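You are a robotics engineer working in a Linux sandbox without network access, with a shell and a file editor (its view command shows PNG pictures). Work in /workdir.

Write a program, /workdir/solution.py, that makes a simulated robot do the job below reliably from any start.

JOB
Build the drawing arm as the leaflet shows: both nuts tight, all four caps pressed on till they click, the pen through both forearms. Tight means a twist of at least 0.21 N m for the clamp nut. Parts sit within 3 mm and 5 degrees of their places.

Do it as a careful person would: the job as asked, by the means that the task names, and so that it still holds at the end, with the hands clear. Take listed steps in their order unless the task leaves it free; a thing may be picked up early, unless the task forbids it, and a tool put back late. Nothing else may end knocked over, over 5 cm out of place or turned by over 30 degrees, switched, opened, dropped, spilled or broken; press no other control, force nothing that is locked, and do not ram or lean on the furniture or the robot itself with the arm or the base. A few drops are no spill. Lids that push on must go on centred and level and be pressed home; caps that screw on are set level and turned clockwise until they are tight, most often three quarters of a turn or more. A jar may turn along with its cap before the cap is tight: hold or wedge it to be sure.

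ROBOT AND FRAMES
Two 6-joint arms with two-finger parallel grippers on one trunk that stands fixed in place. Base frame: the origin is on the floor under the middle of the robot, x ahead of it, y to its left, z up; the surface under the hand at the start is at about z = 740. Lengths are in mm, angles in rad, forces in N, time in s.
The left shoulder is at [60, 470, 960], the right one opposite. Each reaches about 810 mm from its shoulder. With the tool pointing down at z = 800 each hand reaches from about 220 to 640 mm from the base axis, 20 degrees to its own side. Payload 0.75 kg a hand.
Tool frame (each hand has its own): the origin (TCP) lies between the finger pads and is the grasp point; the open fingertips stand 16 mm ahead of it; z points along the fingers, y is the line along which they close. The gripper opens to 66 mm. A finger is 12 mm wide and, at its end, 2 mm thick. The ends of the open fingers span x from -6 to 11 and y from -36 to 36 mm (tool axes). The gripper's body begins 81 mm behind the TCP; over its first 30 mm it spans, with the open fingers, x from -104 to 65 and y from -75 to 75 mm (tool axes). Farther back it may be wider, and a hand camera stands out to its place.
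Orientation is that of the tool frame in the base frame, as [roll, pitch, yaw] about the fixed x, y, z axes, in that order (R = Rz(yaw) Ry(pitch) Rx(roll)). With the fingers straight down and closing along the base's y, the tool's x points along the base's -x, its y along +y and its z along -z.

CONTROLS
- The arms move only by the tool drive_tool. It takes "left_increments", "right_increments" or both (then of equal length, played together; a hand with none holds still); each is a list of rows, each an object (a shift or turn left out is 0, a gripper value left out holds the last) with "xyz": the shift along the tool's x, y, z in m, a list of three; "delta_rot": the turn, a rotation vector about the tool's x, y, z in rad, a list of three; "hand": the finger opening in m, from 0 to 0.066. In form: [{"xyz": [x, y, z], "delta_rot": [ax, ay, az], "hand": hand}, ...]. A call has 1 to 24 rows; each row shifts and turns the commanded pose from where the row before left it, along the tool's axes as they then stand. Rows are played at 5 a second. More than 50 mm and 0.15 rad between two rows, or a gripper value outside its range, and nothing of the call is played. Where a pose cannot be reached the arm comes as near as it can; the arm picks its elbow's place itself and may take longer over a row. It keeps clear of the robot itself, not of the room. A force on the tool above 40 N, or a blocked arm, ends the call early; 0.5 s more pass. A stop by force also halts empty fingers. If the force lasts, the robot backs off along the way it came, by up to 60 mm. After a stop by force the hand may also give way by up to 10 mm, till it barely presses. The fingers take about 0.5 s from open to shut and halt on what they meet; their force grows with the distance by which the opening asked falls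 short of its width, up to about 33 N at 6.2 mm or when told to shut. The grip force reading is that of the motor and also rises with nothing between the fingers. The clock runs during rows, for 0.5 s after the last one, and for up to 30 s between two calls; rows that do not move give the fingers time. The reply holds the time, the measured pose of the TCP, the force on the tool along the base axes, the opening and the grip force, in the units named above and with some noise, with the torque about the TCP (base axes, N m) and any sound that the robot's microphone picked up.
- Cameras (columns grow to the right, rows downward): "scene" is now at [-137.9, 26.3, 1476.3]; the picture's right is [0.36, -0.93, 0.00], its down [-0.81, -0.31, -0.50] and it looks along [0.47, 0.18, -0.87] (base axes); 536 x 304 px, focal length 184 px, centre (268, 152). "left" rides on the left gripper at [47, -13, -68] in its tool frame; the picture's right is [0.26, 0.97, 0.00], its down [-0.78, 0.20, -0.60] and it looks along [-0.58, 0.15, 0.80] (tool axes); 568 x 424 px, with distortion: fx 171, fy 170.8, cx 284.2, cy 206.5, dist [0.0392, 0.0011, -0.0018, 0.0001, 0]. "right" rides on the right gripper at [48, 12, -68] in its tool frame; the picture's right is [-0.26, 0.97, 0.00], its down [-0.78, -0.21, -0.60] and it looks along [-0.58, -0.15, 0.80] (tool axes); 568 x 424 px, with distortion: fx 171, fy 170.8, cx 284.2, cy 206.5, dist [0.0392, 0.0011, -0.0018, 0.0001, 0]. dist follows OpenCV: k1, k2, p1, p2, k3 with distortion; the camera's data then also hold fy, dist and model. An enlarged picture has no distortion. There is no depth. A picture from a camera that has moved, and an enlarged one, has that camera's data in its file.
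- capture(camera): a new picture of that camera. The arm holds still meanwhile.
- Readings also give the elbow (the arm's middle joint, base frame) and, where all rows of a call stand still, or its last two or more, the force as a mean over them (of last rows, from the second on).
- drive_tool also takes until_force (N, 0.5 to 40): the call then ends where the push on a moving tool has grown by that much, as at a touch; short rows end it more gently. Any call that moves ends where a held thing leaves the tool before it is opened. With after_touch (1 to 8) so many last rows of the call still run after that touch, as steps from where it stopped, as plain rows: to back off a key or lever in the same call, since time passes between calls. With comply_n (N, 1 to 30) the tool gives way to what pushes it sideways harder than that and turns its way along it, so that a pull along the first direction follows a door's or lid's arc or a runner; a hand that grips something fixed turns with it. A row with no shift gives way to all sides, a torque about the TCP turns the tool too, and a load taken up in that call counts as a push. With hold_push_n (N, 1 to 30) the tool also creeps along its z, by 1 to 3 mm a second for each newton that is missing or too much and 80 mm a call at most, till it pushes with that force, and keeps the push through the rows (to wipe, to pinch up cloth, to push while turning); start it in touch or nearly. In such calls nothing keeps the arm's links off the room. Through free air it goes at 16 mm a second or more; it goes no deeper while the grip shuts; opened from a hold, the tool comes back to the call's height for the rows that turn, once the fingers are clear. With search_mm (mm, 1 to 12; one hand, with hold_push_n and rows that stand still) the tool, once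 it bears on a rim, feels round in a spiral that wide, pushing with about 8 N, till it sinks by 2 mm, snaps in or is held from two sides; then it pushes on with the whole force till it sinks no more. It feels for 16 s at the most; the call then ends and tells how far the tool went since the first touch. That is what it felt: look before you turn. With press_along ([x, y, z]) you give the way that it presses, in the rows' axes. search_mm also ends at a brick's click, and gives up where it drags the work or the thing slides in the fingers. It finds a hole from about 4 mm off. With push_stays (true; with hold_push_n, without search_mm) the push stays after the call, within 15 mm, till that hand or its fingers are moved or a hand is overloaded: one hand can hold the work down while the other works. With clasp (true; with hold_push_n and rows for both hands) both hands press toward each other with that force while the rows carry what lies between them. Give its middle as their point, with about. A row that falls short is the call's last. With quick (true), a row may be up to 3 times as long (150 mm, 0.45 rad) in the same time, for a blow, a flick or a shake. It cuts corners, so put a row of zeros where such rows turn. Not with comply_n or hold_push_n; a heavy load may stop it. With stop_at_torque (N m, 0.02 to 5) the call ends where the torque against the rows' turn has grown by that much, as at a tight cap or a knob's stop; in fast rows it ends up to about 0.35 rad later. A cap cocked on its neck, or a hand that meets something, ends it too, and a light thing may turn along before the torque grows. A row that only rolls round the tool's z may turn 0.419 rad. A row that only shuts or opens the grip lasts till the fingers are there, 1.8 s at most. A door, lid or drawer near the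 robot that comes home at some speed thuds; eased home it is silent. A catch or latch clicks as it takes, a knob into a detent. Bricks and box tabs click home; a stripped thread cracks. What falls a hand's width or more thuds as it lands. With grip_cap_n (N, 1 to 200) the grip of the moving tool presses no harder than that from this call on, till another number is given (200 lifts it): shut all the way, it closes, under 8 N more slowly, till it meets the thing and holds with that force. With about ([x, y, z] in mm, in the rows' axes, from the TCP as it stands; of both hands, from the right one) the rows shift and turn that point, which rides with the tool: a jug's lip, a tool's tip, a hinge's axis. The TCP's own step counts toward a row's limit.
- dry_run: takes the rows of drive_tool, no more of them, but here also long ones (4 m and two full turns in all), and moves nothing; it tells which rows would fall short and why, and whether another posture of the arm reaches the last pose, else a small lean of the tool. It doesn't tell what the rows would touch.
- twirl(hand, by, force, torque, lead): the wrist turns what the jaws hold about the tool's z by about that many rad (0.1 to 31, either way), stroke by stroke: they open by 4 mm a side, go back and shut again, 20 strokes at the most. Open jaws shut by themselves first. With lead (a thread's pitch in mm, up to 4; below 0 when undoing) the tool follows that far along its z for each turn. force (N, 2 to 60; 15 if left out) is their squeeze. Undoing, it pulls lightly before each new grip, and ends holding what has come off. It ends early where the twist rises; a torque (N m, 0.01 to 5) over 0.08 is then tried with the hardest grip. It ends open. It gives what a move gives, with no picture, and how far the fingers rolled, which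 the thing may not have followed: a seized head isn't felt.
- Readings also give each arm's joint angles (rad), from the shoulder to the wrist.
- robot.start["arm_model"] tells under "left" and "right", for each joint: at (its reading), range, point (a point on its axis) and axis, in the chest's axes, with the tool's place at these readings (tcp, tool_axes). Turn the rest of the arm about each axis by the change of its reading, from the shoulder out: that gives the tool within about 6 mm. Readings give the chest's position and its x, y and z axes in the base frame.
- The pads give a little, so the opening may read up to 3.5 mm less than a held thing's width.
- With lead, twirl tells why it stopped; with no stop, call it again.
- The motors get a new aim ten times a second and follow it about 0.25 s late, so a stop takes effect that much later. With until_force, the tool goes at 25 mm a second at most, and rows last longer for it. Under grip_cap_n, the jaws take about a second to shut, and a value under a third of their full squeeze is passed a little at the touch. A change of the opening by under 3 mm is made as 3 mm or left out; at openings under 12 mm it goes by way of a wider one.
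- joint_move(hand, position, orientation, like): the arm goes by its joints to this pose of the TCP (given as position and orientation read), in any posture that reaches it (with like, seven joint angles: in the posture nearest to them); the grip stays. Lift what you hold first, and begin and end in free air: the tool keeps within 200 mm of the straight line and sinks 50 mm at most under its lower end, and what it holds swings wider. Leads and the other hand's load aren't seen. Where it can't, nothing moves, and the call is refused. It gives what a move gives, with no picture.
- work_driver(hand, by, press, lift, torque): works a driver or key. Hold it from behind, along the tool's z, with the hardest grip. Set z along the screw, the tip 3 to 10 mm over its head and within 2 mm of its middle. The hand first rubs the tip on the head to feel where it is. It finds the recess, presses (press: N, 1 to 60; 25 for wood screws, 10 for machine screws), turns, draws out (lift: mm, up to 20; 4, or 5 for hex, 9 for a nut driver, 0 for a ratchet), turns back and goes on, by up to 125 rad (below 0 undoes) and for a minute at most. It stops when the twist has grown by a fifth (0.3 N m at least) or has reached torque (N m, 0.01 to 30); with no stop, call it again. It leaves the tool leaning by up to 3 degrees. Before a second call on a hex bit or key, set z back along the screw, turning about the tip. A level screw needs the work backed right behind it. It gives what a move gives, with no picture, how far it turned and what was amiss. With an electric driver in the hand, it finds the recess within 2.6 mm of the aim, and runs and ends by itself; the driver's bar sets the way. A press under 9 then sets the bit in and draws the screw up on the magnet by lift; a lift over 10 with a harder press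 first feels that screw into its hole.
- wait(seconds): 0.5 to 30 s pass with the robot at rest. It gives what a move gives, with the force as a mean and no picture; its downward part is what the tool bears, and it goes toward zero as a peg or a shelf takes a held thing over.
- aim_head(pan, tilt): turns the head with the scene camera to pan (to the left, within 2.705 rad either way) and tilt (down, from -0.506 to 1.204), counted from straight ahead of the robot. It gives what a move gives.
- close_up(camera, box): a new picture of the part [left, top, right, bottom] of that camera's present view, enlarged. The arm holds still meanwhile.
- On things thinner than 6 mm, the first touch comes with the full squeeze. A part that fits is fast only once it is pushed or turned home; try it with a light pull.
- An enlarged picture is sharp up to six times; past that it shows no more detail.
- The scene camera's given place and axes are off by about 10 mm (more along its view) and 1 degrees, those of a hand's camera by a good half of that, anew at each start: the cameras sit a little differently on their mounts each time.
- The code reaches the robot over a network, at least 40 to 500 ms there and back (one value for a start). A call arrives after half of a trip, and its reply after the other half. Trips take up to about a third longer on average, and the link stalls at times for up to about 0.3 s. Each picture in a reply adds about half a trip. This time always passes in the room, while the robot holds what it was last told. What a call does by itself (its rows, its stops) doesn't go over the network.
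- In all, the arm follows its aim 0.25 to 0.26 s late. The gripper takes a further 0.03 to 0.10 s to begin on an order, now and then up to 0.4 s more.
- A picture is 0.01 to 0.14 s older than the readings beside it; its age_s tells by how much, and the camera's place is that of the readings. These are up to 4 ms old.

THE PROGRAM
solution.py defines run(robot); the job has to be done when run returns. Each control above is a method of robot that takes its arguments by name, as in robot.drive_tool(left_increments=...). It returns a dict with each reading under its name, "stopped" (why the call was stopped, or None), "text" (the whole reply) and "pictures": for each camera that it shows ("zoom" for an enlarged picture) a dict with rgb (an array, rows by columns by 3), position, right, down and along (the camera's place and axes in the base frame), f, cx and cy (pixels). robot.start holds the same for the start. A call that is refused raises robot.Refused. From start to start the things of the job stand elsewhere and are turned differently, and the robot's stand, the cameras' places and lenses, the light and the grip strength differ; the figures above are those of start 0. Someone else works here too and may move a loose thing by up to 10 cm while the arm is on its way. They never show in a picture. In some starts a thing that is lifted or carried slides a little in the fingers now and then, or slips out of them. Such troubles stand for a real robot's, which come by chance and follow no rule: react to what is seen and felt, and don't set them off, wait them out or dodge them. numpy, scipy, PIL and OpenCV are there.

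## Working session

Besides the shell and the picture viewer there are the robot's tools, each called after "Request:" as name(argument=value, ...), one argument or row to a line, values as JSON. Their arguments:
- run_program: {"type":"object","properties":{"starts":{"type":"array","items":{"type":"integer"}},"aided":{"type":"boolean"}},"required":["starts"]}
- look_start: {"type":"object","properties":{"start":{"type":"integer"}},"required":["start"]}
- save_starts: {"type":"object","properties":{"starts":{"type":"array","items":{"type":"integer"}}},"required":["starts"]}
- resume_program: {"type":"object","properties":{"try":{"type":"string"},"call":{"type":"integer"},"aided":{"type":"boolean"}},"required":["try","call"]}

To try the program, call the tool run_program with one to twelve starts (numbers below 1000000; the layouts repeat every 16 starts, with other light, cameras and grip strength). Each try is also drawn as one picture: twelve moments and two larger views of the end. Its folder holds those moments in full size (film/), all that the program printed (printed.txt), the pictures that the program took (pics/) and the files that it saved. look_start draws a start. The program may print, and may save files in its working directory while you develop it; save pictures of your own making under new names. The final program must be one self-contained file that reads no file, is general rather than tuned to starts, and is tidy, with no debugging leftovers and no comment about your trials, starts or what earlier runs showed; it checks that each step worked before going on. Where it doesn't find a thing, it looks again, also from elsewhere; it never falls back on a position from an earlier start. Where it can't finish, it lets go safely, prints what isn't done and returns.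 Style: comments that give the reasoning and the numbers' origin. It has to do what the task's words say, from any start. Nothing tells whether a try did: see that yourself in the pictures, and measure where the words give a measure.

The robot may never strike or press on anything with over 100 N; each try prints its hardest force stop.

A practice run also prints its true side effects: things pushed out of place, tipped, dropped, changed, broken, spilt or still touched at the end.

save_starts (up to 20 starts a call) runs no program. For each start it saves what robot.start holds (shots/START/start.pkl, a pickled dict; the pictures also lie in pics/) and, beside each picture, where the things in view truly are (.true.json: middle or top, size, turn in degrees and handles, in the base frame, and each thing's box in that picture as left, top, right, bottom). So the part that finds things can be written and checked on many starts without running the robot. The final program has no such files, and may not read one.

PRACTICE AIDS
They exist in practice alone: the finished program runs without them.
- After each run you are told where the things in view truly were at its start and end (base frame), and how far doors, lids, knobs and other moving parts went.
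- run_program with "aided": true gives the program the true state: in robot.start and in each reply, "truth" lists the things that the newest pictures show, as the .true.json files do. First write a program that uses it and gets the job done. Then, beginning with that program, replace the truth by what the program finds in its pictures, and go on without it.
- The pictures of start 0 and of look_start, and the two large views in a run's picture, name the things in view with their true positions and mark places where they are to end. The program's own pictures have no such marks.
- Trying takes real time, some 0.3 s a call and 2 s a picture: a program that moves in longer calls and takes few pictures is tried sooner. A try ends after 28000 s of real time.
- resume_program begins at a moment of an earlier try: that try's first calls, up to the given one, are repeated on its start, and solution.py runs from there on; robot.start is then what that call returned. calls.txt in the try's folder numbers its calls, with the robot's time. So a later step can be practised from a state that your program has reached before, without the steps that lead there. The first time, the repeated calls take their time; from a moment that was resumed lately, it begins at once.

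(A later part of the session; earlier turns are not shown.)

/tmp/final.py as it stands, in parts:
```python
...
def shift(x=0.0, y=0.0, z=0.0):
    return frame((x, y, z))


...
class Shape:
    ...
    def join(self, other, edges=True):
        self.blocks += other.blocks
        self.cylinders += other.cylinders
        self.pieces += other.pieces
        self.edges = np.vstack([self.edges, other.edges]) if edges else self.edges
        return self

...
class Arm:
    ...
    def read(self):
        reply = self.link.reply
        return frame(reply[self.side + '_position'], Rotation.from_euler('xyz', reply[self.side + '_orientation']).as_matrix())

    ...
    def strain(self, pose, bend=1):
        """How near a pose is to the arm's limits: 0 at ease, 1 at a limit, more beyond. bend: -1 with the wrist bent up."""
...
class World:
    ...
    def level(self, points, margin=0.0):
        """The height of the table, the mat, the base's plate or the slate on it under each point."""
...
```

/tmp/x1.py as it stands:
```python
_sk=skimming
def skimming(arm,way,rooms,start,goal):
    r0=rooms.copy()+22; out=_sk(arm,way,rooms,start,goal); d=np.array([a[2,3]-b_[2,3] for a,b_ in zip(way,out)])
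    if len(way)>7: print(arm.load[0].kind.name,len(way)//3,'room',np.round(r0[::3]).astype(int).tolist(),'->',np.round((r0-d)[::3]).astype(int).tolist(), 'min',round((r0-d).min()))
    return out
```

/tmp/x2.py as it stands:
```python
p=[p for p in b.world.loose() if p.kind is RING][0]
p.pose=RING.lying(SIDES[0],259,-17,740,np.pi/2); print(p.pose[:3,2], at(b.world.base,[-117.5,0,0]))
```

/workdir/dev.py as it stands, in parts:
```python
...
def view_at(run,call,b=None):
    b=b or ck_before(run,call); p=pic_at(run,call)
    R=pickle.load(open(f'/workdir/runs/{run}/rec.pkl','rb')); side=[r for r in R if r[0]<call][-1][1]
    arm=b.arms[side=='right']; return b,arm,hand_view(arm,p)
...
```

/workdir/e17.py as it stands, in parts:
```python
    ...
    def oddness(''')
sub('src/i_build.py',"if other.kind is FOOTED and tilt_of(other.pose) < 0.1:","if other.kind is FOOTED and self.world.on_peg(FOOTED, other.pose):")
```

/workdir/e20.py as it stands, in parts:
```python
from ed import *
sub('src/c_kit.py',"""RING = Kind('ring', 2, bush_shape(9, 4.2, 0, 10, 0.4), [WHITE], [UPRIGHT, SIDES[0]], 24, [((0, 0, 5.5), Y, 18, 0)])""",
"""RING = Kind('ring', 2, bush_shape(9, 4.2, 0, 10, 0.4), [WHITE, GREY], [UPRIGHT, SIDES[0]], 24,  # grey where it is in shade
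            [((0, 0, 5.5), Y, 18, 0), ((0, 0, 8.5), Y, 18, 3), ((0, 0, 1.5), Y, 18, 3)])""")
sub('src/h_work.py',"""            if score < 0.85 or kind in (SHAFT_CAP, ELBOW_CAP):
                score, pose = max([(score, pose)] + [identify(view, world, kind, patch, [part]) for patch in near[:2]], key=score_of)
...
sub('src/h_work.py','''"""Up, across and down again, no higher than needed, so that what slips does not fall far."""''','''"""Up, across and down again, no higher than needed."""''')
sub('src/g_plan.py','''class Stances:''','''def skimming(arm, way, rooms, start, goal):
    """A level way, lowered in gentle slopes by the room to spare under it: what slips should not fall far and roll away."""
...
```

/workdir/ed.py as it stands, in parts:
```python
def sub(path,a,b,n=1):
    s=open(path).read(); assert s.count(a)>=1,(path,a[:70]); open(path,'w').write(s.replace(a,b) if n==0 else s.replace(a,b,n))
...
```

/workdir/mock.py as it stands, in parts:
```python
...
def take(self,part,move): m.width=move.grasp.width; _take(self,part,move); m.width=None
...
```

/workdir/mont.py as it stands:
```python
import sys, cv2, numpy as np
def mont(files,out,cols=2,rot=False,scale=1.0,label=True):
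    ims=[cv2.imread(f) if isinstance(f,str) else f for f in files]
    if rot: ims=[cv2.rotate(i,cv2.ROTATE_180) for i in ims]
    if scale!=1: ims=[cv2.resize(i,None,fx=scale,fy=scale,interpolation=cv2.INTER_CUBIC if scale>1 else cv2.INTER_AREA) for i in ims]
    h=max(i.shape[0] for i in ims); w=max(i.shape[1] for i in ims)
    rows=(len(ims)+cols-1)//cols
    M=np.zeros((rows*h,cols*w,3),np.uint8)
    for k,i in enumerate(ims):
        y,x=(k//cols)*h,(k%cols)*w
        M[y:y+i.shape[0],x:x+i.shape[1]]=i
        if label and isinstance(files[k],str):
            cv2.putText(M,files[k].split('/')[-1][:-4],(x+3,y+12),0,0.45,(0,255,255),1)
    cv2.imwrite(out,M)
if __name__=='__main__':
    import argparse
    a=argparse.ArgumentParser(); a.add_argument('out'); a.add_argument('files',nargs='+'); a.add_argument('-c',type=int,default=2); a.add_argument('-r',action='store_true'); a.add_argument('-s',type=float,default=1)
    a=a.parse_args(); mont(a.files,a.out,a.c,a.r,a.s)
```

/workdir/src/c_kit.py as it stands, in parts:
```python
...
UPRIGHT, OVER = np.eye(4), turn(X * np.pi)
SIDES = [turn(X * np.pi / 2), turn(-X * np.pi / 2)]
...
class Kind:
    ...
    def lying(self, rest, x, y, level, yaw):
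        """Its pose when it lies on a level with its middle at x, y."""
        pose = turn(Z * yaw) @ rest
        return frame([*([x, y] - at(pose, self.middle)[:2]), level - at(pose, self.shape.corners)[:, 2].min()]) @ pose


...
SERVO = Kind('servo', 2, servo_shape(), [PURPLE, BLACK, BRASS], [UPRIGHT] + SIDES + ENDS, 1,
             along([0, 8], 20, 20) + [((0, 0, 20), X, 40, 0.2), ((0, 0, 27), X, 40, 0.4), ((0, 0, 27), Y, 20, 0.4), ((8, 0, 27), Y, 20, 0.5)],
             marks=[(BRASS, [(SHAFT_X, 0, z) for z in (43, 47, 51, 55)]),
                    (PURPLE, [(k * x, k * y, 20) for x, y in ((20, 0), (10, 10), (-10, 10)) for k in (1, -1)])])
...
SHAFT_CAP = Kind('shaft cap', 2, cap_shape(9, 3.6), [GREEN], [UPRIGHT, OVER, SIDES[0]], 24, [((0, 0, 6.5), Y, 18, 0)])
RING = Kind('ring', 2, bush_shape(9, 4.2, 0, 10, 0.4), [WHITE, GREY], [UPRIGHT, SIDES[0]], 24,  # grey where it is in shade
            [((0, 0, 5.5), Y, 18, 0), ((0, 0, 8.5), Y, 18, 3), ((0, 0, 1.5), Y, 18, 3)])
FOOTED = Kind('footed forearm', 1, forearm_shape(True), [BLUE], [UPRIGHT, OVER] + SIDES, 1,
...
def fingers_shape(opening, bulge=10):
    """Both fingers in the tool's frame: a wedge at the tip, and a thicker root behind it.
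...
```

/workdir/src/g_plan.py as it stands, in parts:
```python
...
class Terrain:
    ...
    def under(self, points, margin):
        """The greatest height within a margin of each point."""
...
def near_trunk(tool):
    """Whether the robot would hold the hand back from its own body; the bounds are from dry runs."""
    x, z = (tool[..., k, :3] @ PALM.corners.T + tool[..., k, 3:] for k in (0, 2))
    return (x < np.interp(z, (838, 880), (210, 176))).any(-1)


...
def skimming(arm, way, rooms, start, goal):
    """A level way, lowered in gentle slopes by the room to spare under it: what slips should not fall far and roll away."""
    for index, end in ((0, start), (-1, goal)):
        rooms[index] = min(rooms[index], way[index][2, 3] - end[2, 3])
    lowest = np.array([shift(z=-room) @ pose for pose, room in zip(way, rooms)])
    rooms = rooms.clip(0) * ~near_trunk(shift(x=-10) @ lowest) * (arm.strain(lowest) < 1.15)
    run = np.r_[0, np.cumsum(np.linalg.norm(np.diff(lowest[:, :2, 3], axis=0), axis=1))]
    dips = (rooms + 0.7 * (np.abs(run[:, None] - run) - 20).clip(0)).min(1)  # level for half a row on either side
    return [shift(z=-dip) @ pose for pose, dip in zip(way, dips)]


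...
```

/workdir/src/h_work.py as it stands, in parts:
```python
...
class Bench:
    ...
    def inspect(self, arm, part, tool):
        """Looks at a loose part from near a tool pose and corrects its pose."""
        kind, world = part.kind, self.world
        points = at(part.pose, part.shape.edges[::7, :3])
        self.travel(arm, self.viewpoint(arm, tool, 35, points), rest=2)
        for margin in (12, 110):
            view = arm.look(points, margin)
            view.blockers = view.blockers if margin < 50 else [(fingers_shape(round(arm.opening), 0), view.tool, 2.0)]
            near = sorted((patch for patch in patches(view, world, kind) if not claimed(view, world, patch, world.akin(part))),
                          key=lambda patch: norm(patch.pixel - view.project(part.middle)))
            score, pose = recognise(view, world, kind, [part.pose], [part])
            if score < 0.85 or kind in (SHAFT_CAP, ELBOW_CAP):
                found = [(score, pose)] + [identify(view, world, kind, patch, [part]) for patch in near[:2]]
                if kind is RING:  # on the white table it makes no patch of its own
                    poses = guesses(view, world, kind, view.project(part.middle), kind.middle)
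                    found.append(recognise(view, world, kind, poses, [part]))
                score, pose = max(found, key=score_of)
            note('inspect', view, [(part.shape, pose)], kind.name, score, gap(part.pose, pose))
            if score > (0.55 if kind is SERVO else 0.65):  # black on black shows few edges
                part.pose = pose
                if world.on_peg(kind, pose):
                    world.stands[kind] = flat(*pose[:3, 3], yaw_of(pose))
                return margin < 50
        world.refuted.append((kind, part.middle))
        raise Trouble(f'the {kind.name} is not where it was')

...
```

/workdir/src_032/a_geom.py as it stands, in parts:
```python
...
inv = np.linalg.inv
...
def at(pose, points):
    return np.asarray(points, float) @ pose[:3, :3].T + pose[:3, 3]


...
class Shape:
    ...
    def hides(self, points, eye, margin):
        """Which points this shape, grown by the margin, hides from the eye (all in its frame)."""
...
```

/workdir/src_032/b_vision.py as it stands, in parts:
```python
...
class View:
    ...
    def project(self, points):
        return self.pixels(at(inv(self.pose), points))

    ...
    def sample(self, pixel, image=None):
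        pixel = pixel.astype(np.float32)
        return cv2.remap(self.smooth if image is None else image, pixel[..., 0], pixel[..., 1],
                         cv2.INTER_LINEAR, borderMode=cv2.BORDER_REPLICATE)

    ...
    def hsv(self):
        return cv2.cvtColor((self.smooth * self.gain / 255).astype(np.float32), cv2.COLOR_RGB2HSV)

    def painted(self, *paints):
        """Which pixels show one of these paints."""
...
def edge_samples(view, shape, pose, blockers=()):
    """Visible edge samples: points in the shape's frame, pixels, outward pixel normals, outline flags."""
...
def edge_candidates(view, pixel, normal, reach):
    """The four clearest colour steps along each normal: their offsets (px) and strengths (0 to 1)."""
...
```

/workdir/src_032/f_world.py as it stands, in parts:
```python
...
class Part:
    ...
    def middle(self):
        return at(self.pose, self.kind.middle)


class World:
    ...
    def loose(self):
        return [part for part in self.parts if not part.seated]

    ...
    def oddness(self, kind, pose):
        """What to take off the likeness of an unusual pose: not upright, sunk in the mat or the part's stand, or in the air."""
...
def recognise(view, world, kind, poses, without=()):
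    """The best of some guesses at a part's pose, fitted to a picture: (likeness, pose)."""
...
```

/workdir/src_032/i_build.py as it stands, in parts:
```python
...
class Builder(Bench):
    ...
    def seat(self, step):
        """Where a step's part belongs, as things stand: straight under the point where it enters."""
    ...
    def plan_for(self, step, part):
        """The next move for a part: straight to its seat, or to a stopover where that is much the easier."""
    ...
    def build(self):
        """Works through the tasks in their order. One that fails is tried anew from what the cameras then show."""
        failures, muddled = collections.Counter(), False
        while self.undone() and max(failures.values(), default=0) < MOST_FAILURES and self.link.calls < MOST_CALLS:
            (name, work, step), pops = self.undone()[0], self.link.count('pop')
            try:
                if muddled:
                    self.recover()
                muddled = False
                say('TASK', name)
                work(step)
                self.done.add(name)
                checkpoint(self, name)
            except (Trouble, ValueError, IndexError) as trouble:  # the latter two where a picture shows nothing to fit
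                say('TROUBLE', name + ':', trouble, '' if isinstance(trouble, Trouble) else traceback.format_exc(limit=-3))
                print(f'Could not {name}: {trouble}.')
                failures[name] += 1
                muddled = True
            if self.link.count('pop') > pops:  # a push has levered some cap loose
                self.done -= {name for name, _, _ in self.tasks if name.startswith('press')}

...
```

View /tmp/m.png

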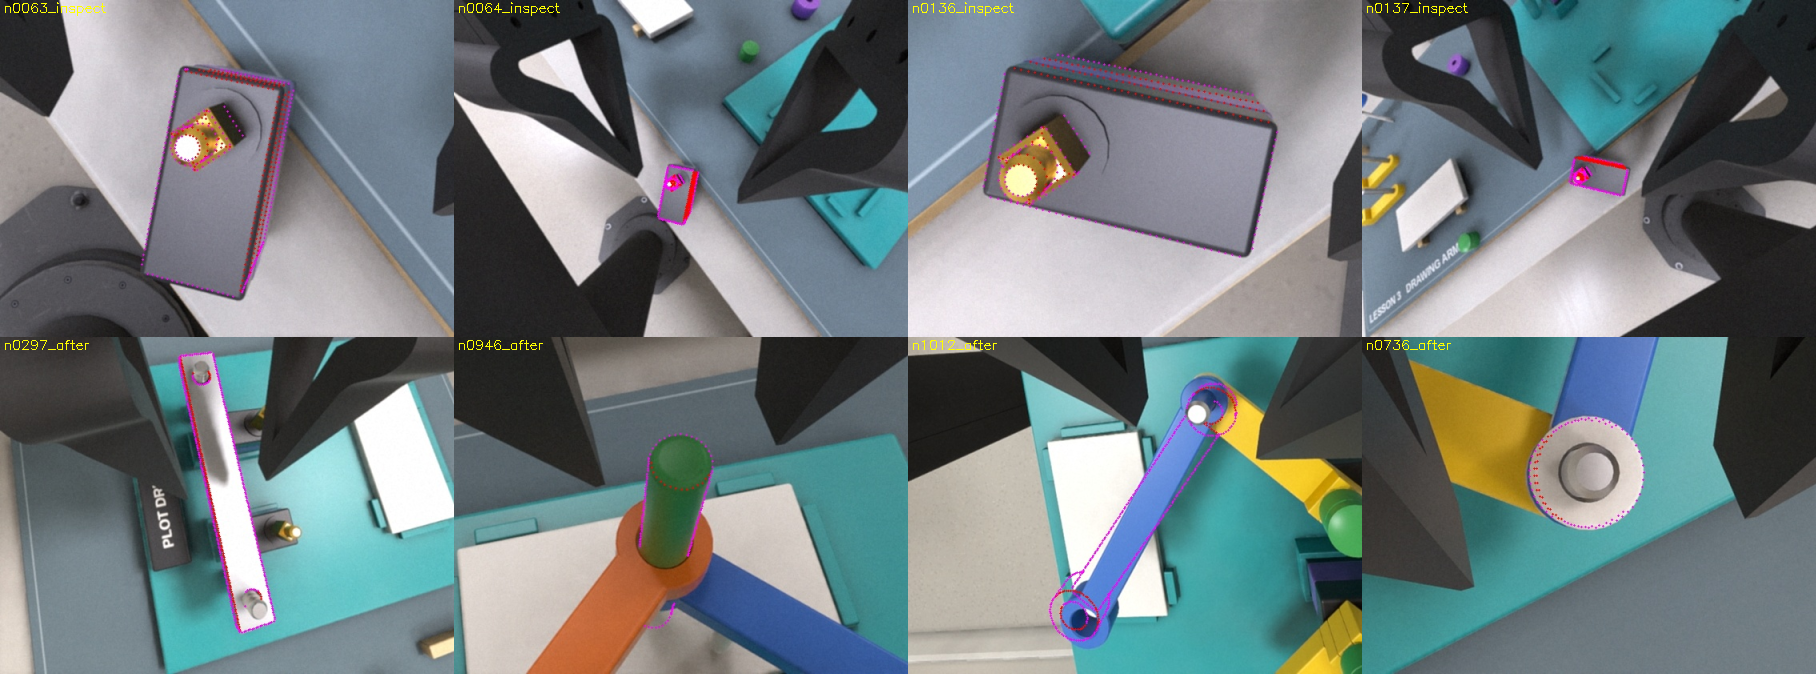

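```bash
cd /workdir && f=$(ls runs/032_start65/ck_* | sort -t_ -k3 -n | head -1); echo $f; (timeout 200 python3 mock.py $f "exec(open('/tmp/x1.py').read(),globals())" > /tmp/o1.txt 2>&1 &); timeout 100 python3 mock.py runs/032_start69/ck_671.pkl "exec(open('/tmp/x2.py').read(),globals())" 2>&1 | cut -c1-400 | tail -20; echo rc $?; tail -5 /tmp/mock/log.txt; cut -c1-230 /tmp/o1.txt
```

```text
runs/032_start65/ck_65.pkl
rc 0
736 sunk [0.0 -0.0 5.0] lag 0.00 push 0.00
737 sunk [0.0 -0.0 1.0] lag 0.00 push 0.00
738 sunk [0.0 -0.0 -1.5] lag 0.00 push 0.00
741 base 0.90 [0.0 -0.0 0.0 0.0 0.0 0.0]
741 after 0.90 [0.0 -0.0 -1.5] [0.0 0.0]
shaft cap 4 room [29, 19, 19, 16, 29] -> [22, 19, 19, 16, 29] min 16
servo 13 room [89, 86, 83, 81, 80, 79, 79, 72, 70, 15, 14, 15, 44, 67] -> [25, 25, 24, 23, 23, 36, 49, 57, 69, 15, 14, 15, 44, 60] min 14
servo 9 room [44, 45, 46, 46, 36, 36, 36, 36, 16, -7] -> [22, 23, 23, 32, 22, 22, 29, 36, 16, -7] min -7
servo 4 room [34, 5, -12, -12, 34] -> [34, 5, -12, -12, 34] min -12
slate 25 room [29, 29, 28, 24, 24, 24, 24, 23, 22, 21, 21, 22, 21, 21, 21, 18, 18, 18, 18, 18, 19, 20, 22, 22, 22, 23] -> [23, 27, 26, 22, 23, 23, 24, 23, 22, 21, 21, 22, 21, 21, 21, 18, 18, 18, 18, 18, 19, 20, 22, 22, 22, 23] min
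clamp bar 6 room [14, 33, 52, 72, 77, 98, 73] -> [14, 29, 31, 31, 36, 84, 73] min 14
nut 6 room [8, 25, 37, 48, 59, 59, 13] -> [8, 25, 26, 26, 34, 58, 13] min 8
nut 16 room [89, 72, 72, 34, -1, 50, 65, 62, 65, 62, 62, 62, 63, 71, 71, 27, 13] -> [48, 48, 63, 34, -1, 50, 50, 29, 26, 22, 22, 22, 23, 42, 61, 27, 13] min -1
upper arm 15 room [74, 74, 74, 39, 43, 74, 74, 74, 75, 70, 69, 69, 67, 10, 11, 12] -> [24, 39, 55, 22, 26, 51, 35, 22, 27, 23, 39, 55, 67, 10, 11, 12] min 10
upper arm 12 room [104, 104, 105, 105, 105, 105, 105, 92, 25, 25, 24, 90, 90] -> [22, 22, 22, 22, 32, 54, 77, 88, 22, 22, 22, 77, 52] min 22
upper arm 5 room [60, 61, 62, 56, 11, 12] -> [22, 22, 41, 55, 11, 12] min 11
shaft cap 7 room [89, 88, 77, 77, 52, 19, 20, 21] -> [48, 58, 59, 71, 52, 19, 20, 21] min 19
shaft cap 25 room [119, 115, 112, 109, 106, 99, 94, 85, 52, 25, 21, 17, 15, 15, 15, 16, 17, 27, 26, 27, 30, 32, 35, 38, 48, 51] -> [93, 93, 93, 94, 96, 92, 92, 85, 52, 25, 21, 17, 15, 15, 15, 16, 17, 27, 26, 26, 26, 27, 28, 29, 37
ring 18 room [29, 32, 35, 38, 41, 44, 47, 51, 54, 58, 61, 65, 69, 72, 75, 71, 59, 9, 13] -> [22, 25, 27, 27, 27, 27, 27, 28, 28, 28, 28, 31, 43, 55, 67, 71, 59, 9, 13] min 8
footed forearm 10 room [94, 104, 104, 104, 104, 103, 94, 50, 23, 63, 63] -> [22, 32, 22, 22, 34, 59, 74, 49, 22, 51, 28] min 22
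ring 32 room [104, 102, 91, 89, 86, 85, 83, 82, 31, 30, 27, 24, 20, 20, 16, 12, 11, 12, 12, 12, 13, 21, 50, 26, 21, 29, 40, 37, 25, 19, 20, 22, 24] -> [74, 76, 70, 71, 73, 75, 76, 77, 29, 30, 27, 24, 20, 20, 16, 12, 11, 12, 12, 12
plain forearm 19 room [59, 61, 62, 64, 72, 73, 74, 75, 77, 78, 79, 80, 77, 66, 41, 24, 9, 10, 12, 13] -> [22, 23, 25, 25, 32, 32, 39, 45, 52, 59, 66, 72, 74, 66, 41, 24, 9, 10, 12, 13] min 8
elbow cap 16 room [42, 32, 27, 23, 20, 17, 16, 15, 14, 14, 15, 17, 18, 20, 23, 26, 29] -> [41, 32, 27, 23, 20, 17, 16, 15, 14, 14, 15, 17, 18, 20, 23, 26, 29] min 14
elbow cap 24 room [14, 14, 14, 14, 14, 13, 13, 13, 14, 14, 14, 14, 14, 14, 14, 15, 15, 15, 16, 16, 17, 17, 18, 18, 18] -> [14, 14, 14, 14, 14, 13, 13, 13, 14, 14, 14, 14, 14, 14, 14, 15, 15, 15, 16, 16, 17, 17, 18, 18, 18] min 13
elbow cap 27 room [119, 115, 111, 100, 95, 91, 88, 86, 84, 82, 64, 31, 18, 16, 16, 16, 17, 18, 20, 25, 39, 51, 62, 45, 46, 48, 35, 39] -> [80, 79, 79, 73, 73, 73, 75, 77, 80, 82, 64, 31, 18, 16, 16, 16, 17, 18, 20, 25, 39, 50, 55,
elbow cap 18 room [74, 74, 75, 75, 76, 77, 78, 79, 80, 81, 82, 83, 84, 86, 87, 48, 10, 11, 13] -> [22, 22, 23, 23, 23, 23, 23, 23, 23, 23, 32, 45, 58, 71, 85, 48, 10, 11, 13] min 10
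pen 15 room [19, 22, 61, 56, 59, 70, 73, 76, 79, 82, 75, 78, 1, 20, 23, 26] -> [19, 22, 54, 29, 24, 31, 24, 24, 24, 39, 54, 78, 1, 20, 23, 26] min 0
next [] 744 58
671 
 left ring | 90 
 left servo | 102 move left True 0.70 lean 20.00 [0.0 0.0 20.0] 36 36 | 116 
 right servo | 127 move right True 0.95 lean 10.00 [0.0 0.0 20.0] 56 56 | 140 
 slate | 151 move left True 0.06 lean 5.00 [0.0 0.0 5.5] 66 66 | 163 
 clamp bar | 175 move right True 1.14 lean -25.00 [0.0 0.0 5.5] 34 34 | 190 
 left nut | 202 move left True 1.19 lean 10.00 [0.0 0.0 8.5] 44 44 | 271 
 right nut | 282 move right True 0.83 lean 5.00 [0.0 0.0 8.5] 44 44 | 378 
 left upper arm | 386 move left True 1.29 lean -15.00 [0.0 0.0 10.5] 34 25 | 402 
 right upper arm | 412 move left False 0.03 lean 0.00 [0.0 0.0 7.0] 34 34 | 429 move right True 1.44 lean -15.00 [0.0 0.0 10.5] 34 29 | 444 
 left shaft cap | 454 move left True 0.18 lean 20.00 [0.0 0.0 6.5] 34 34 | 467 
 right shaft cap | 475 move left True 0.59 lean 25.00 [0.0 0.0 6.5] 34 34 | 490 
 right ring | 502 move right True 0.06 lean 6.06 [0.0 0.0 5.5] 34 34 | 520 
 footed forearm | 531 move left True 0.67 lean 0.04 [0.0 0.0 7.0] 34 34 | 548 
 left ring | 558 move right True 1.07 lean 24.99 [0.0 0.0 5.5] 34 34 | 575 
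 plain forearm | 585 move right True 0.37 lean 0.04 [0.0 0.0 7.0] 34 34 | 600 
 left elbow cap | 608 move right False 1.50 lean -43.54 [0.0 0.0 6.5] 31 31 | 624 move right False 1.19 lean 38.54 [0.0 0.0 6.5] 31 31 | 639 move right True 1.00 lean 29.99 [0.0 0.0 6.5] 31 31 | 655 pinch left [398.6 83.7 818.9] [
 right elbow cap | 674 move right True 0.40 lean 11.30 [0.0 0.0 6.5] 31 31 | 689 pinch right [397.9 -83.7 818.9] [43.2 38.8 123.6 -21.8 -59.9 96.2] [4.9 8.3 -2.6] | 708 
 pen | 716 move right True 0.02 lean 5.00 [0.0 0.0 88.0] 27 27 | 
```

```bash
cd /workdir && cat > an74.py <<'E'
from dev import *
import dev
run='032_start73'
for call in (63,64,136,137):
    b,arm,view=view_at(run,call)
    w=b.world
    part=min((p for p in w.loose() if p.kind.name=='servo'),key=lambda p:p.middle[0]) if call<100 else Part([p for p in w.parts if p.kind.name=='servo'][0].kind,pose0)
    kind=part.kind
    view.blockers=[(fingers_shape(round(66),0),view.tool,0.0)]
    score,pose=recognise(view,w,kind,[part.pose],[part]); pose0=pose
    print(call,score,at(pose,kind.middle),pose[:3,2],w.oddness(kind,pose))
    _, pixel, normal, outline = edge_samples(view, kind.shape, pose, ())
    scale = view.f / max(at(inv(view.pose) @ pose, kind.middle)[2], 20); aside = max(2.0, scale) * normal
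    place, strength = edge_candidates(view, pixel, normal, 4)
    edges = np.average(((strength > 0.05) & (np.abs(place) < max(1.0, 0.3 * scale))).any(1), weights=1 + outline)
    for extra in ([],[(0,360,0,0.3,0,0.6)]):
        mask = view.painted(*kind.paints,*extra).astype(np.float32)
        print('  edges',edges,[view.sample((pixel + k * aside)[None, outline], mask).mean() for k in (-1, 1)], view.hsv[tuple(view.project(at(pose,[5,0,36])).astype(int)[::-1])])
    for paint, points in kind.marks:
        points, eye = np.array(points, float), view.pose[:3, 3]
        shown = ~kind.shape.hides(points, at(inv(pose), eye), -6)
        print('   mark',shown.sum(), view.sample(view.project(at(pose, points[None, shown])), view.painted(paint).astype(np.float32)).mean())
E
timeout 100 python3 an74.py; cat > /tmp/x2.py <<'E'
p=[p for p in b.world.loose() if p.kind is RING][0]
p.pose=RING.lying(SIDES[0],259,-17,740,np.pi/2); print(p.pose[:3,2], at(b.world.base,[-117.5,0,0]),flush=True)
step=[s for s in b.steps if s.name=='left ring'][0]
t=time.time(); mv=b.plan_for(step,p); print(time.time()-t, mv and (mv.cost,mv.grasp.middle,mv.take.tool,mv.stopover),flush=True); sys.exit()
E
timeout 200 python3 mock.py runs/032_start69/ck_671.pkl "exec(open('/tmp/x2.py').read(),globals())" 2>&1 | cut -c1-400 | tail -20
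```

```text
63 0.5426744907484702 [264.39 106.63 771.04] [-0.28  0.    0.96] 0.0
  edges 0.8650568181818182 [np.float32(0.5185305), np.float32(0.34363702)] [249.73   0.09   0.54]
  edges 0.8650568181818182 [np.float32(0.8493188), np.float32(0.57889575)] [249.73   0.09   0.54]
[ 1. -0.  0.] [267.25  -1.56 750.36]
8.123793840408325 NoneTraceback (most recent call last):
  File "/workdir/an74.py", line 22, in <module>
    print('   mark',shown.sum(), view.sample(view.project(at(pose, points[None, shown])), view.painted(paint).astype(np.float32)).mean())
                                 ~~~~~~~~~~~^^^^^^^^^^^^^^^^^^^^^^^^^^^^^^^^^^^^^^^^^^^^^^^^^^^^^^^^^^^^^^^^^^^^^^^^^^^^^^^^^^^^^
  File "/workdir/src/b_vision.py", line 43, in sample
    return cv2.remap(self.smooth if image is None else image, pixel[..., 0], pixel[..., 1],
           ~~~~~~~~~^^^^^^^^^^^^^^^^^^^^^^^^^^^^^^^^^^^^^^^^^^^^^^^^^^^^^^^^^^^^^^^^^^^^^^^
                     cv2.INTER_LINEAR, borderMode=cv2.BORDER_REPLICATE)
                     ^^^^^^^^^^^^^^^^^^^^^^^^^^^^^^^^^^^^^^^^^^^^^^^^^^
cv2.error: OpenCV(4.12.0) /io/opencv/modules/imgproc/src/imgwarp.cpp:1703: error: (-215:Assertion failed) !_map1.empty() in function 'remap'
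```

```bash
cd /workdir && cat > e21.py <<'E'
from ed import *
sub('src/c_kit.py',"""[UPRIGHT, SIDES[0]], 24,  # grey where it is in shade
            [((0, 0, 5.5), Y, 18, 0), ((0, 0, 8.5), Y, 18, 3), ((0, 0, 1.5), Y, 18, 3)])""","""[UPRIGHT, SIDES[0]], 24,  # grey where it is in shade
            [((0, 0, 5.5), Y, 18, 0)])""")
sub('src/g_plan.py',"""    lowest = np.array([shift(z=-room) @ pose for pose, room in zip(way, rooms)])
    rooms = rooms.clip(0) * ~near_trunk(shift(x=-10) @ lowest) * (arm.strain(lowest) < 1.15)
""","""    for share in (0.75, 0.66, 0.5, 0):
        lowest = np.array([shift(z=-room) @ pose for pose, room in zip(way, rooms)])
        rooms = rooms.clip(0) * np.where(near_trunk(shift(x=-10) @ lowest) | (arm.strain(lowest) > 1.15), share, 1)
""")
sub('src/h_work.py',"if score > (0.55 if kind is SERVO else 0.65):  # black on black shows few edges","if score > (0.48 if kind is SERVO else 0.65):  # from above, a servo shows few edges and none of its band")
sub('src/i_build.py',"except (Trouble, ValueError, IndexError) as trouble:  # the latter two where a picture shows nothing to fit","except (Trouble, ValueError, IndexError, cv2.error) as trouble:  # the others: a picture shows nothing to fit")
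E
python3 e21.py; (timeout 200 python3 mock.py runs/032_start65/ck_65.pkl "exec(open('/tmp/x1.py').read(),globals())" > /tmp/o1.txt 2>&1 &) ; timeout 100 python3 an73.py 2>&1 | grep -v edges; python3 final.py /tmp/final.py; awk 'length>130{print FILENAME":"FNR": "length}' /tmp/final.py | wc -l; awk 'length>140' /tmp/final.py | wc -l; cat final.py; cat src/head.txt
```

```text
79 0.7374840237538787 [271.49 -14.29 747.71] [ 0.98  0.2  -0.  ] 1.050452470779419 4
80 0.6905002681034452 [271.97 -14.13 748.32] [-0.99 -0.13  0.  ] 1.17854905128479 7
93 0.7035748245895785 [271.49 -14.34 747.98] [0.98 0.19 0.  ] 1.2357490062713623 3
94 0.6625256177232476 [270.41 -14.88 746.36] [ 0.99  0.15 -0.02] 1.1772472858428955 4
677 0.43451003443230596 [666.13 -46.28 744.7 ] [0.28 0.01 0.96] 1.4622511863708496 1
678 0.43733105684027956 [656.02 -31.2  749.08] [-0.05 -1.   -0.  ] 1.4363596439361572 7
unused nowhere ['margin']
lines 2578 over 130: 33 []
33
7
# final.py: src/*.py -> solution.py without the say/note/checkpoint statements
import ast,glob,re,sys
head=open('src/head.txt').read()
text=head+'\n'+'\n\n'.join(open(p).read().strip('\n')+'\n' for p in sorted(glob.glob('src/*.py')))
lines=text.split('\n'); drop=set()
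for node in ast.walk(ast.parse(text)):
    if isinstance(node,ast.Expr) and isinstance(node.value,ast.Call) and getattr(node.value.func,'id','') in('say','note','checkpoint'):
        drop|=set(range(node.lineno-1,node.end_lineno))
text='\n'.join(l for i,l in enumerate(lines) if i not in drop)
tree=ast.parse(text)
for f in ast.walk(tree):
    if isinstance(f,ast.FunctionDef):
        st={n.id for n in ast.walk(f) if isinstance(n,ast.Name) and isinstance(n.ctx,ast.Store)}
        ld={n.id for n in ast.walk(f) if isinstance(n,ast.Name) and isinstance(n.ctx,ast.Load)}
        un=[n for n in (st|{a.arg for a in f.args.args})-ld if n not in('_','self')]
        if un: print('unused',f.name,un)
        if len(re.findall(r'\b'+f.name+r'\b',text))==1 and not f.name.startswith('__'): print('never called',f.name)
for n in tree.body:
    if isinstance(n,ast.Assign):
        for t in ast.walk(n):
            if isinstance(t,ast.Name) and isinstance(t.ctx,ast.Store) and len(re.findall(r'\b'+t.id+r'\b',text))==1: print('unused global',t.id)
print('lines',text.count('\n'),'over 130:',sum(len(l)>130 for l in text.split('\n')),re.findall(r'\b(?:say|note|checkpoint|traceback|pickle)\b',text))
open(sys.argv[1] if len(sys.argv)>1 else 'solution.py','w').write(text)
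"""Builds the drawing arm from its kit.

Every part is a known solid, so it is found, and later checked, by fitting its edges to enlarged pictures.
The arms' readings are some degrees off; they are calibrated first, with the base as the target. Each part
is then looked at, picked up, measured in the hand together with its seat, and let down by feel. The nuts
are turned until the wrist stalls, and each cap is pressed until it is heard to click. After a mishap the
hand is freed, the table is looked over again, and the same step is tried anew.
"""
```

```bash
cd /workdir && python3 - <<'E'
from ed import *
sub('src/h_work.py',"if score > (0.48 if kind is SERVO else 0.65):  # from above, a servo shows few edges and none of its band",
"if score > {SERVO: 0.48, RING: 0.58}.get(kind, 0.65):  # black on black, or white on white, shows few edges")
E
for f in src/*.py; do awk -v f=$f 'length>130 && !/^ *(say|note|checkpoint)\(/{print f":"FNR":"$0}' $f; done; head -22 /tmp/o1.txt | cut -c1-260
```

```text
src/b_vision.py:172:    score = np.mean([maps[k][v:v + 2 * n + 1, u:u + 2 * n + 1] for k, (u, v) in zip(sector_of(normal[::every]), corner[::every])], 0)
src/c_kit.py:91:LEAFLET = functools.reduce(lambda shape, z: shape.box((192 + 0.4 * z, 400), (-230, 230), (z, z + 25)), range(0, 300, 25), Shape(99))
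src/c_kit.py:142:             along([0, 8], 20, 20) + [((0, 0, 20), X, 40, 0.2), ((0, 0, 27), X, 40, 0.4), ((0, 0, 27), Y, 20, 0.4), ((8, 0, 27), Y, 20, 0.5)],
src/c_kit.py:150:                 along([0], 7, 18) + along([18, 32, 46], 5.5, 18, 13) + [((0, 0, 10.5), Y, 18, 0.15), ((UPPER, 0, 25), X, 8, 4.5), ((32, 0, 4), Z, 8, 4.5)])
src/d_arm.py:59:        change = [waist, angle_about(axes[1], self.upper + rotated(axes[2], elbow, self.lower), rotated(axes[0], -waist, way)), elbow]
src/d_arm.py:145:        return float((lever[:3] @ reply[self.side + '_contact_force'] + lever[3:] @ reply[self.side + '_moment'] * 1000) / lever[2])
src/d_arm.py:270:        ways = [[*(centre + size * (math.sin(4 * phase) * outward + math.sin(phase) * across)), yaw * math.sin(5 * phase)] for phase in phases]
src/f_world.py:46:        decks = [(self.base, (117.5, 100), 10)] + [(part.pose, (55, 28), 16) for part in self.parts if part.seated and part.kind is SLATE]
src/f_world.py:205:            for found in {found[1]: found for found in (dropped((turn(Z * yaw) @ rest)[:3, :3], near) for near in (0, len(spots)))}.values():
src/f_world.py:247:        pose = refine([view], kind, slide(view, kind.shape, pose, 0.2 * kind.radius, blockers)[1], blockers, 3, 0.2, (16, 12, 8, 4, 3))
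src/g_plan.py:24:                pieces += [(at(part.pose, piece)[:, None] + 6 * np.array([X, Y, -X, -Y])).reshape(-1, 3) for piece in part.shape.pieces]
src/g_plan.py:43:        narrow = [self.room(at(tool, finger_points(round(span))), margin) < 0 for span, margin in ((width, 5), (opening, 5), (width, 3))]
src/g_plan.py:60:    roots = [(x, side * (opening / 2 + y), z) for x in (-20, -7, 6, 19, 31) for y in (20, 30) for z in (-50, -65, -80) for side in (1, -1)]
src/g_plan.py:181:    grid = grid[np.all(rim, 0) & safe & (grid[:, 2] <= MAT + 10) & (terrain.under(grid, reach) < grid[:, 2] + 1) & ~keep_out(grid, reach)]
src/g_plan.py:204:        return np.ptp(np.r_[level, world.level(points, -4)]) == 0 and terrain.under(points, 8).max() < level[0] + 1 and not keep_out(points, 8).any()
src/g_plan.py:215:            return [[(world.stands[kind] @ turn(Z * yaw),) * 2 for yaw in yaws if abs(wrap(yaw)) < 0.6]] if kind in world.stands else []
src/g_plan.py:263:                choices.append((strain + 2 * dip + 0.5 * abs(heading) + whole.misgivings(ready, 66, 66) + 9 * (strain > 1), arm, tool))
src/h_work.py:78:            world.move_base(max((slide(view, BASE, world.base @ turn(Z * yaw), 115) for yaw in np.arange(-14, 15) * 0.05), key=score_of)[1])
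src/h_work.py:79:            pose = fit([(view, BASE, np.eye(4), world.riders())], world.base, (20, 20, 0.1, 1e-4, 1e-4, 0.2), (16, 12, 8, 4, 3))[0]
src/i_build.py:32:    shaft_caps = [Step(f'{name} shaft cap', SHAFT_CAP, servo, flat(SHAFT_X, 0, 52), 8, 2.5) for (name, _), servo in zip(sides, servos)]
src/i_build.py:35:    elbow_caps = [Step(f'{name} elbow cap', ELBOW_CAP, upper, flat(UPPER, 0, 28), 8, 3.5) for (name, _), upper in zip(sides, uppers)]
src/i_build.py:49:                self.tasks += [(f'line up the {other.name}', self.line_up, other) for other in self.steps if other.kind in FOREARMS]
src/i_build.py:52:                self.tasks.append((f'press the {step.name} home', self.press_again if step.kind is SHAFT_CAP else self.pinch, step))
src/i_build.py:91:            return np.any([(np.abs(at(inv(pose), points)[:, :2]) < np.array([117.5, 100]) + margin + 12).all(1) for pose in way], 0)
src/i_build.py:206:        return min(itertools.product(self.arms, poses), key=lambda choice: min(stance_cost(*choice), 9 + choice[0].strain(choice[1])))
src/i_build.py:237:            found = [identify(view, world, kind, patch) for patch in patches(view, world, kind) if not claimed(view, world, patch, others)]
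src/i_build.py:320:        poses = [refine(views[1:], part.kind, slide(views[1], part.shape, start, 4, blockers)[1], blockers, 2, 0.03) for start in starts]
src/i_build.py:323:        if step.kind is not SHAFT_CAP and not (score > (0.45 if step.kind in (SERVO, PEN) else 0.62) and self.in_place(step, part)):
src/i_build.py:362:        move = self.fetch(part, lambda: plan_move(self.arms, Terrain(self.world, part), part.kind, *[[shift(z=3) @ part.pose]] * 2), lift=0)
src/i_build.py:414:        starts = [slide(view, shape, pivot @ offset, 8, blockers, level=False)[1] @ inv(offset) for _, shape, offset, blockers in sights]
src/i_build.py:415:        pose, share, _ = max((fit(sights, start, (3, 3, 3, 0.004, 0.004, 0.004), (12, 8, 4, 3), pivot) for start in starts), key=lambda found: found[1])
src/i_build.py:435:            slid = sorted((slide(view, part.shape, part.pose @ turn(Z * yaw), 2, blockers) for yaw in np.arange(-20, 21) * 0.03), key=score_of)
src/i_build.py:462:        """How high a nut is over its seat. Its place also tells how the base has crept; after more than a little, that is looked at."""
```

```bash
cd /workdir && cp -r src /tmp/src_pre && cat > e22.py <<'E'
import ast,glob
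B={('b_vision',172):'for k, (u, v)',('c_kit',91):'range(0, 300',('c_kit',142):'+ [((0, 0, 20), X',('c_kit',150):'+ [((0, 0, 10.5)',
('d_arm',59):'elbow]',('d_arm',145):'+ lever[3:]',('d_arm',270):'for phase in',('f_world',46):'for part in',('f_world',205):'for near in',
('f_world',247):'3, 0.2, (16',('g_plan',24):'for piece in',('g_plan',43):'for span, margin',('g_plan',60):'for x in',('g_plan',181):'& (terrain.under',
('g_plan',215):'for yaw in',('g_plan',263):'+ 9 * (strain',('h_work',78):'for yaw in',('h_work',79):'(16, 12, 8',('i_build',32):'for (name, _)',('i_build',35):'for (name, _)',
('i_build',49):'for other in',('i_build',52):'self.press_again',('i_build',91):'for pose in',('i_build',206):'key=lambda',('i_build',237):'for patch in',
('i_build',320):'for start in',('i_build',323):'and self.in_place',('i_build',362):'*[[shift',('i_build',414):'for _, shape',('i_build',415):'key=lambda',('i_build',435):'for yaw in'}
for f in glob.glob('src/*.py'):
    L=open(f).read().split('\n'); before=ast.dump(ast.parse('\n'.join(L)))
    for (n,k),tok in B.items():
        if n in f:
            l=L[k-1]; i=l.rindex(tok); st=[]
            for j,c in enumerate(l[:i]):
                if c in '([{': st.append(j)
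                elif c in ')]}' and st: st.pop()
            ind=st[-1]+1 if st else len(l)-len(l.lstrip())
            L[k-1]=l[:i].rstrip()+'\n'+' '*ind+l[i:]
    t='\n'.join(L); assert ast.dump(ast.parse(t))==before,f
    open(f,'w').write(t)
from ed import *
sub('src/g_plan.py',"        return np.ptp(np.r_[level, world.level(points, -4)]) == 0 and terrain.under(points, 8).max() < level[0] + 1 and not keep_out(points, 8).any()",
"        return (np.ptp(np.r_[level, world.level(points, -4)]) == 0 and terrain.under(points, 8).max() < level[0] + 1\n                and not keep_out(points, 8).any())")
sub('src/i_build.py','"""How high a nut is over its seat. Its place also tells how the base has crept; after more than a little, that is looked at."""','"""How high a nut is over its seat. Its place also tells how the base has crept; if far, the base is measured."""')
E
python3 e22.py; diff -r /tmp/src_pre src | grep '^>' | cut -c1-150; python3 final.py /tmp/final.py;  cut -c1-250 /tmp/o1.txt | head -22
```

```text
>     score = np.mean([maps[k][v:v + 2 * n + 1, u:u + 2 * n + 1]
>                      for k, (u, v) in zip(sector_of(normal[::every]), corner[::every])], 0)
> LEAFLET = functools.reduce(lambda shape, z: shape.box((192 + 0.4 * z, 400), (-230, 230), (z, z + 25)),
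>                            range(0, 300, 25), Shape(99))
>              along([0, 8], 20, 20)
>              + [((0, 0, 20), X, 40, 0.2), ((0, 0, 27), X, 40, 0.4), ((0, 0, 27), Y, 20, 0.4), ((8, 0, 27), Y, 20, 0.5)],
>                  along([0], 7, 18) + along([18, 32, 46], 5.5, 18, 13)
>                  + [((0, 0, 10.5), Y, 18, 0.15), ((UPPER, 0, 25), X, 8, 4.5), ((32, 0, 4), Z, 8, 4.5)])
>         change = [waist, angle_about(axes[1], self.upper + rotated(axes[2], elbow, self.lower), rotated(axes[0], -waist, way)),
>                   elbow]
>         return float((lever[:3] @ reply[self.side + '_contact_force']
>                       + lever[3:] @ reply[self.side + '_moment'] * 1000) / lever[2])
>         ways = [[*(centre + size * (math.sin(4 * phase) * outward + math.sin(phase) * across)), yaw * math.sin(5 * phase)]
>                 for phase in phases]
>         decks = [(self.base, (117.5, 100), 10)] + [(part.pose, (55, 28), 16)
>                                                    for part in self.parts if part.seated and part.kind is SLATE]
>             for found in {found[1]: found for found in (dropped((turn(Z * yaw) @ rest)[:3, :3], near)
>                                                         for near in (0, len(spots)))}.values():
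>         pose = refine([view], kind, slide(view, kind.shape, pose, 0.2 * kind.radius, blockers)[1], blockers,
>                       3, 0.2, (16, 12, 8, 4, 3))
>                 pieces += [(at(part.pose, piece)[:, None] + 6 * np.array([X, Y, -X, -Y])).reshape(-1, 3)
>                            for piece in part.shape.pieces]
>         narrow = [self.room(at(tool, finger_points(round(span))), margin) < 0
>                   for span, margin in ((width, 5), (opening, 5), (width, 3))]
>     roots = [(x, side * (opening / 2 + y), z)
>              for x in (-20, -7, 6, 19, 31) for y in (20, 30) for z in (-50, -65, -80) for side in (1, -1)]
>     grid = grid[np.all(rim, 0) & safe & (grid[:, 2] <= MAT + 10)
>                 & (terrain.under(grid, reach) < grid[:, 2] + 1) & ~keep_out(grid, reach)]
>         return (np.ptp(np.r_[level, world.level(points, -4)]) == 0 and terrain.under(points, 8).max() < level[0] + 1
>                 and not keep_out(points, 8).any())
>             return [[(world.stands[kind] @ turn(Z * yaw),) * 2
>                      for yaw in yaws if abs(wrap(yaw)) < 0.6]] if kind in world.stands else []
>                 choices.append((strain + 2 * dip + 0.5 * abs(heading) + whole.misgivings(ready, 66, 66)
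>                                 + 9 * (strain > 1), arm, tool))
>             world.move_base(max((slide(view, BASE, world.base @ turn(Z * yaw), 115)
>                                  for yaw in np.arange(-14, 15) * 0.05), key=score_of)[1])
>             pose = fit([(view, BASE, np.eye(4), world.riders())], world.base, (20, 20, 0.1, 1e-4, 1e-4, 0.2),
>                        (16, 12, 8, 4, 3))[0]
>     shaft_caps = [Step(f'{name} shaft cap', SHAFT_CAP, servo, flat(SHAFT_X, 0, 52), 8, 2.5)
>                   for (name, _), servo in zip(sides, servos)]
>     elbow_caps = [Step(f'{name} elbow cap', ELBOW_CAP, upper, flat(UPPER, 0, 28), 8, 3.5)
>                   for (name, _), upper in zip(sides, uppers)]
>                 self.tasks += [(f'line up the {other.name}', self.line_up, other)
>                                for other in self.steps if other.kind in FOREARMS]
>                 self.tasks.append((f'press the {step.name} home',
>                                    self.press_again if step.kind is SHAFT_CAP else self.pinch, step))
>             return np.any([(np.abs(at(inv(pose), points)[:, :2]) < np.array([117.5, 100]) + margin + 12).all(1)
>                            for pose in way], 0)
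>         return min(itertools.product(self.arms, poses),
>                    key=lambda choice: min(stance_cost(*choice), 9 + choice[0].strain(choice[1])))
>             found = [identify(view, world, kind, patch)
>                      for patch in patches(view, world, kind) if not claimed(view, world, patch, others)]
>         poses = [refine(views[1:], part.kind, slide(views[1], part.shape, start, 4, blockers)[1], blockers, 2, 0.03)
>                  for start in starts]
>         if step.kind is not SHAFT_CAP and not (score > (0.45 if step.kind in (SERVO, PEN) else 0.62)
>                                                and self.in_place(step, part)):
>         move = self.fetch(part, lambda: plan_move(self.arms, Terrain(self.world, part), part.kind,
>                                                   *[[shift(z=3) @ part.pose]] * 2), lift=0)
>         starts = [slide(view, shape, pivot @ offset, 8, blockers, level=False)[1] @ inv(offset)
>                   for _, shape, offset, blockers in sights]
>         pose, share, _ = max((fit(sights, start, (3, 3, 3, 0.004, 0.004, 0.004), (12, 8, 4, 3), pivot) for start in starts),
>                              key=lambda found: found[1])
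>             slid = sorted((slide(view, part.shape, part.pose @ turn(Z * yaw), 2, blockers)
>                            for yaw in np.arange(-20, 21) * 0.03), key=score_of)
>         """How high a nut is over its seat. Its place also tells how the base has crept; if far, the base is measured."""
unused nowhere ['margin']
lines 2610 over 130: 0 []
shaft cap 4 room [29, 19, 19, 16, 29] -> [22, 19, 19, 16, 29] min 16
servo 13 room [89, 86, 83, 81, 80, 79, 79, 72, 70, 15, 14, 15, 44, 67] -> [25, 25, 24, 23, 23, 36, 49, 57, 69, 15, 14, 15, 44, 60] min 14
servo 9 room [44, 45, 46, 46, 36, 36, 36, 36, 16, -7] -> [22, 23, 23, 32, 22, 22, 29, 36, 16, -7] min -7
servo 4 room [34, 5, -12, -12, 34] -> [34, 5, -12, -12, 34] min -12
slate 25 room [29, 29, 28, 24, 24, 24, 24, 23, 22, 21, 21, 22, 21, 21, 21, 18, 18, 18, 18, 18, 19, 20, 22, 22, 22, 23] -> [23, 27, 26, 22, 23, 23, 24, 23, 22, 21, 21, 22, 21, 21, 21, 18, 18, 18, 18, 18, 19, 20, 22, 22, 22, 23] min 18
clamp bar 6 room [14, 33, 52, 72, 77, 98, 73] -> [14, 29, 31, 31, 36, 84, 73] min 14
nut 6 room [8, 25, 37, 48, 59, 59, 13] -> [8, 25, 26, 26, 34, 58, 13] min 8
nut 16 room [89, 72, 72, 34, -1, 50, 65, 62, 65, 62, 62, 62, 63, 71, 71, 27, 13] -> [48, 48, 63, 34, -1, 50, 50, 29, 26, 22, 22, 22, 23, 42, 61, 27, 13] min -1
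upper arm 15 room [74, 74, 74, 39, 43, 74, 74, 74, 75, 70, 69, 69, 67, 10, 11, 12] -> [24, 39, 55, 22, 26, 51, 35, 22, 27, 23, 39, 55, 67, 10, 11, 12] min 10
upper arm 12 room [104, 104, 105, 105, 105, 105, 105, 92, 25, 25, 24, 90, 90] -> [22, 22, 22, 22, 32, 54, 77, 88, 22, 22, 22, 77, 52] min 22
upper arm 5 room [60, 61, 62, 56, 11, 12] -> [22, 22, 41, 55, 11, 12] min 11
shaft cap 7 room [89, 88, 77, 77, 52, 19, 20, 21] -> [48, 58, 59, 71, 52, 19, 20, 21] min 19
shaft cap 25 room [119, 115, 112, 109, 106, 99, 94, 85, 52, 25, 21, 17, 15, 15, 15, 16, 17, 27, 26, 27, 30, 32, 35, 38, 48, 51] -> [93, 93, 93, 94, 96, 92, 92, 85, 52, 25, 21, 17, 15, 15, 15, 16, 17, 27, 26, 26, 26, 27, 28, 29, 37, 37] min 15
ring 18 room [29, 32, 35, 38, 41, 44, 47, 51, 54, 58, 61, 65, 69, 72, 75, 71, 59, 9, 13] -> [22, 25, 27, 27, 27, 27, 27, 28, 28, 28, 28, 31, 43, 55, 67, 71, 59, 9, 13] min 8
footed forearm 10 room [94, 104, 104, 104, 104, 103, 94, 50, 23, 63, 63] -> [22, 32, 22, 22, 34, 59, 74, 49, 22, 51, 28] min 22
ring 32 room [104, 102, 91, 89, 86, 85, 83, 82, 31, 30, 27, 24, 20, 20, 16, 12, 11, 12, 12, 12, 13, 21, 50, 26, 21, 29, 40, 37, 25, 19, 20, 22, 24] -> [74, 76, 70, 71, 73, 75, 76, 77, 29, 30, 27, 24, 20, 20, 16, 12, 11, 12, 12, 12, 13, 21, 50, 26, 21
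plain forearm 19 room [59, 61, 62, 64, 72, 73, 74, 75, 77, 78, 79, 80, 77, 66, 41, 24, 9, 10, 12, 13] -> [22, 23, 25, 25, 32, 32, 39, 45, 52, 59, 66, 72, 74, 66, 41, 24, 9, 10, 12, 13] min 8
elbow cap 16 room [42, 32, 27, 23, 20, 17, 16, 15, 14, 14, 15, 17, 18, 20, 23, 26, 29] -> [41, 32, 27, 23, 20, 17, 16, 15, 14, 14, 15, 17, 18, 20, 23, 26, 29] min 14
elbow cap 24 room [14, 14, 14, 14, 14, 13, 13, 13, 14, 14, 14, 14, 14, 14, 14, 15, 15, 15, 16, 16, 17, 17, 18, 18, 18] -> [14, 14, 14, 14, 14, 13, 13, 13, 14, 14, 14, 14, 14, 14, 14, 15, 15, 15, 16, 16, 17, 17, 18, 18, 18] min 13
elbow cap 27 room [119, 115, 111, 100, 95, 91, 88, 86, 84, 82, 64, 31, 18, 16, 16, 16, 17, 18, 20, 25, 39, 51, 62, 45, 46, 48, 35, 39] -> [80, 79, 79, 73, 73, 73, 75, 77, 80, 82, 64, 31, 18, 16, 16, 16, 17, 18, 20, 25, 39, 50, 55, 32, 33, 35, 22, 25]
elbow cap 18 room [74, 74, 75, 75, 76, 77, 78, 79, 80, 81, 82, 83, 84, 86, 87, 48, 10, 11, 13] -> [22, 22, 23, 23, 23, 23, 23, 23, 23, 23, 32, 45, 58, 71, 85, 48, 10, 11, 13] min 10
pen 15 room [19, 22, 61, 56, 59, 70, 73, 76, 79, 82, 75, 78, 1, 20, 23, 26] -> [19, 22, 54, 29, 24, 31, 24, 24, 24, 39, 54, 78, 1, 20, 23, 26] min 0
```

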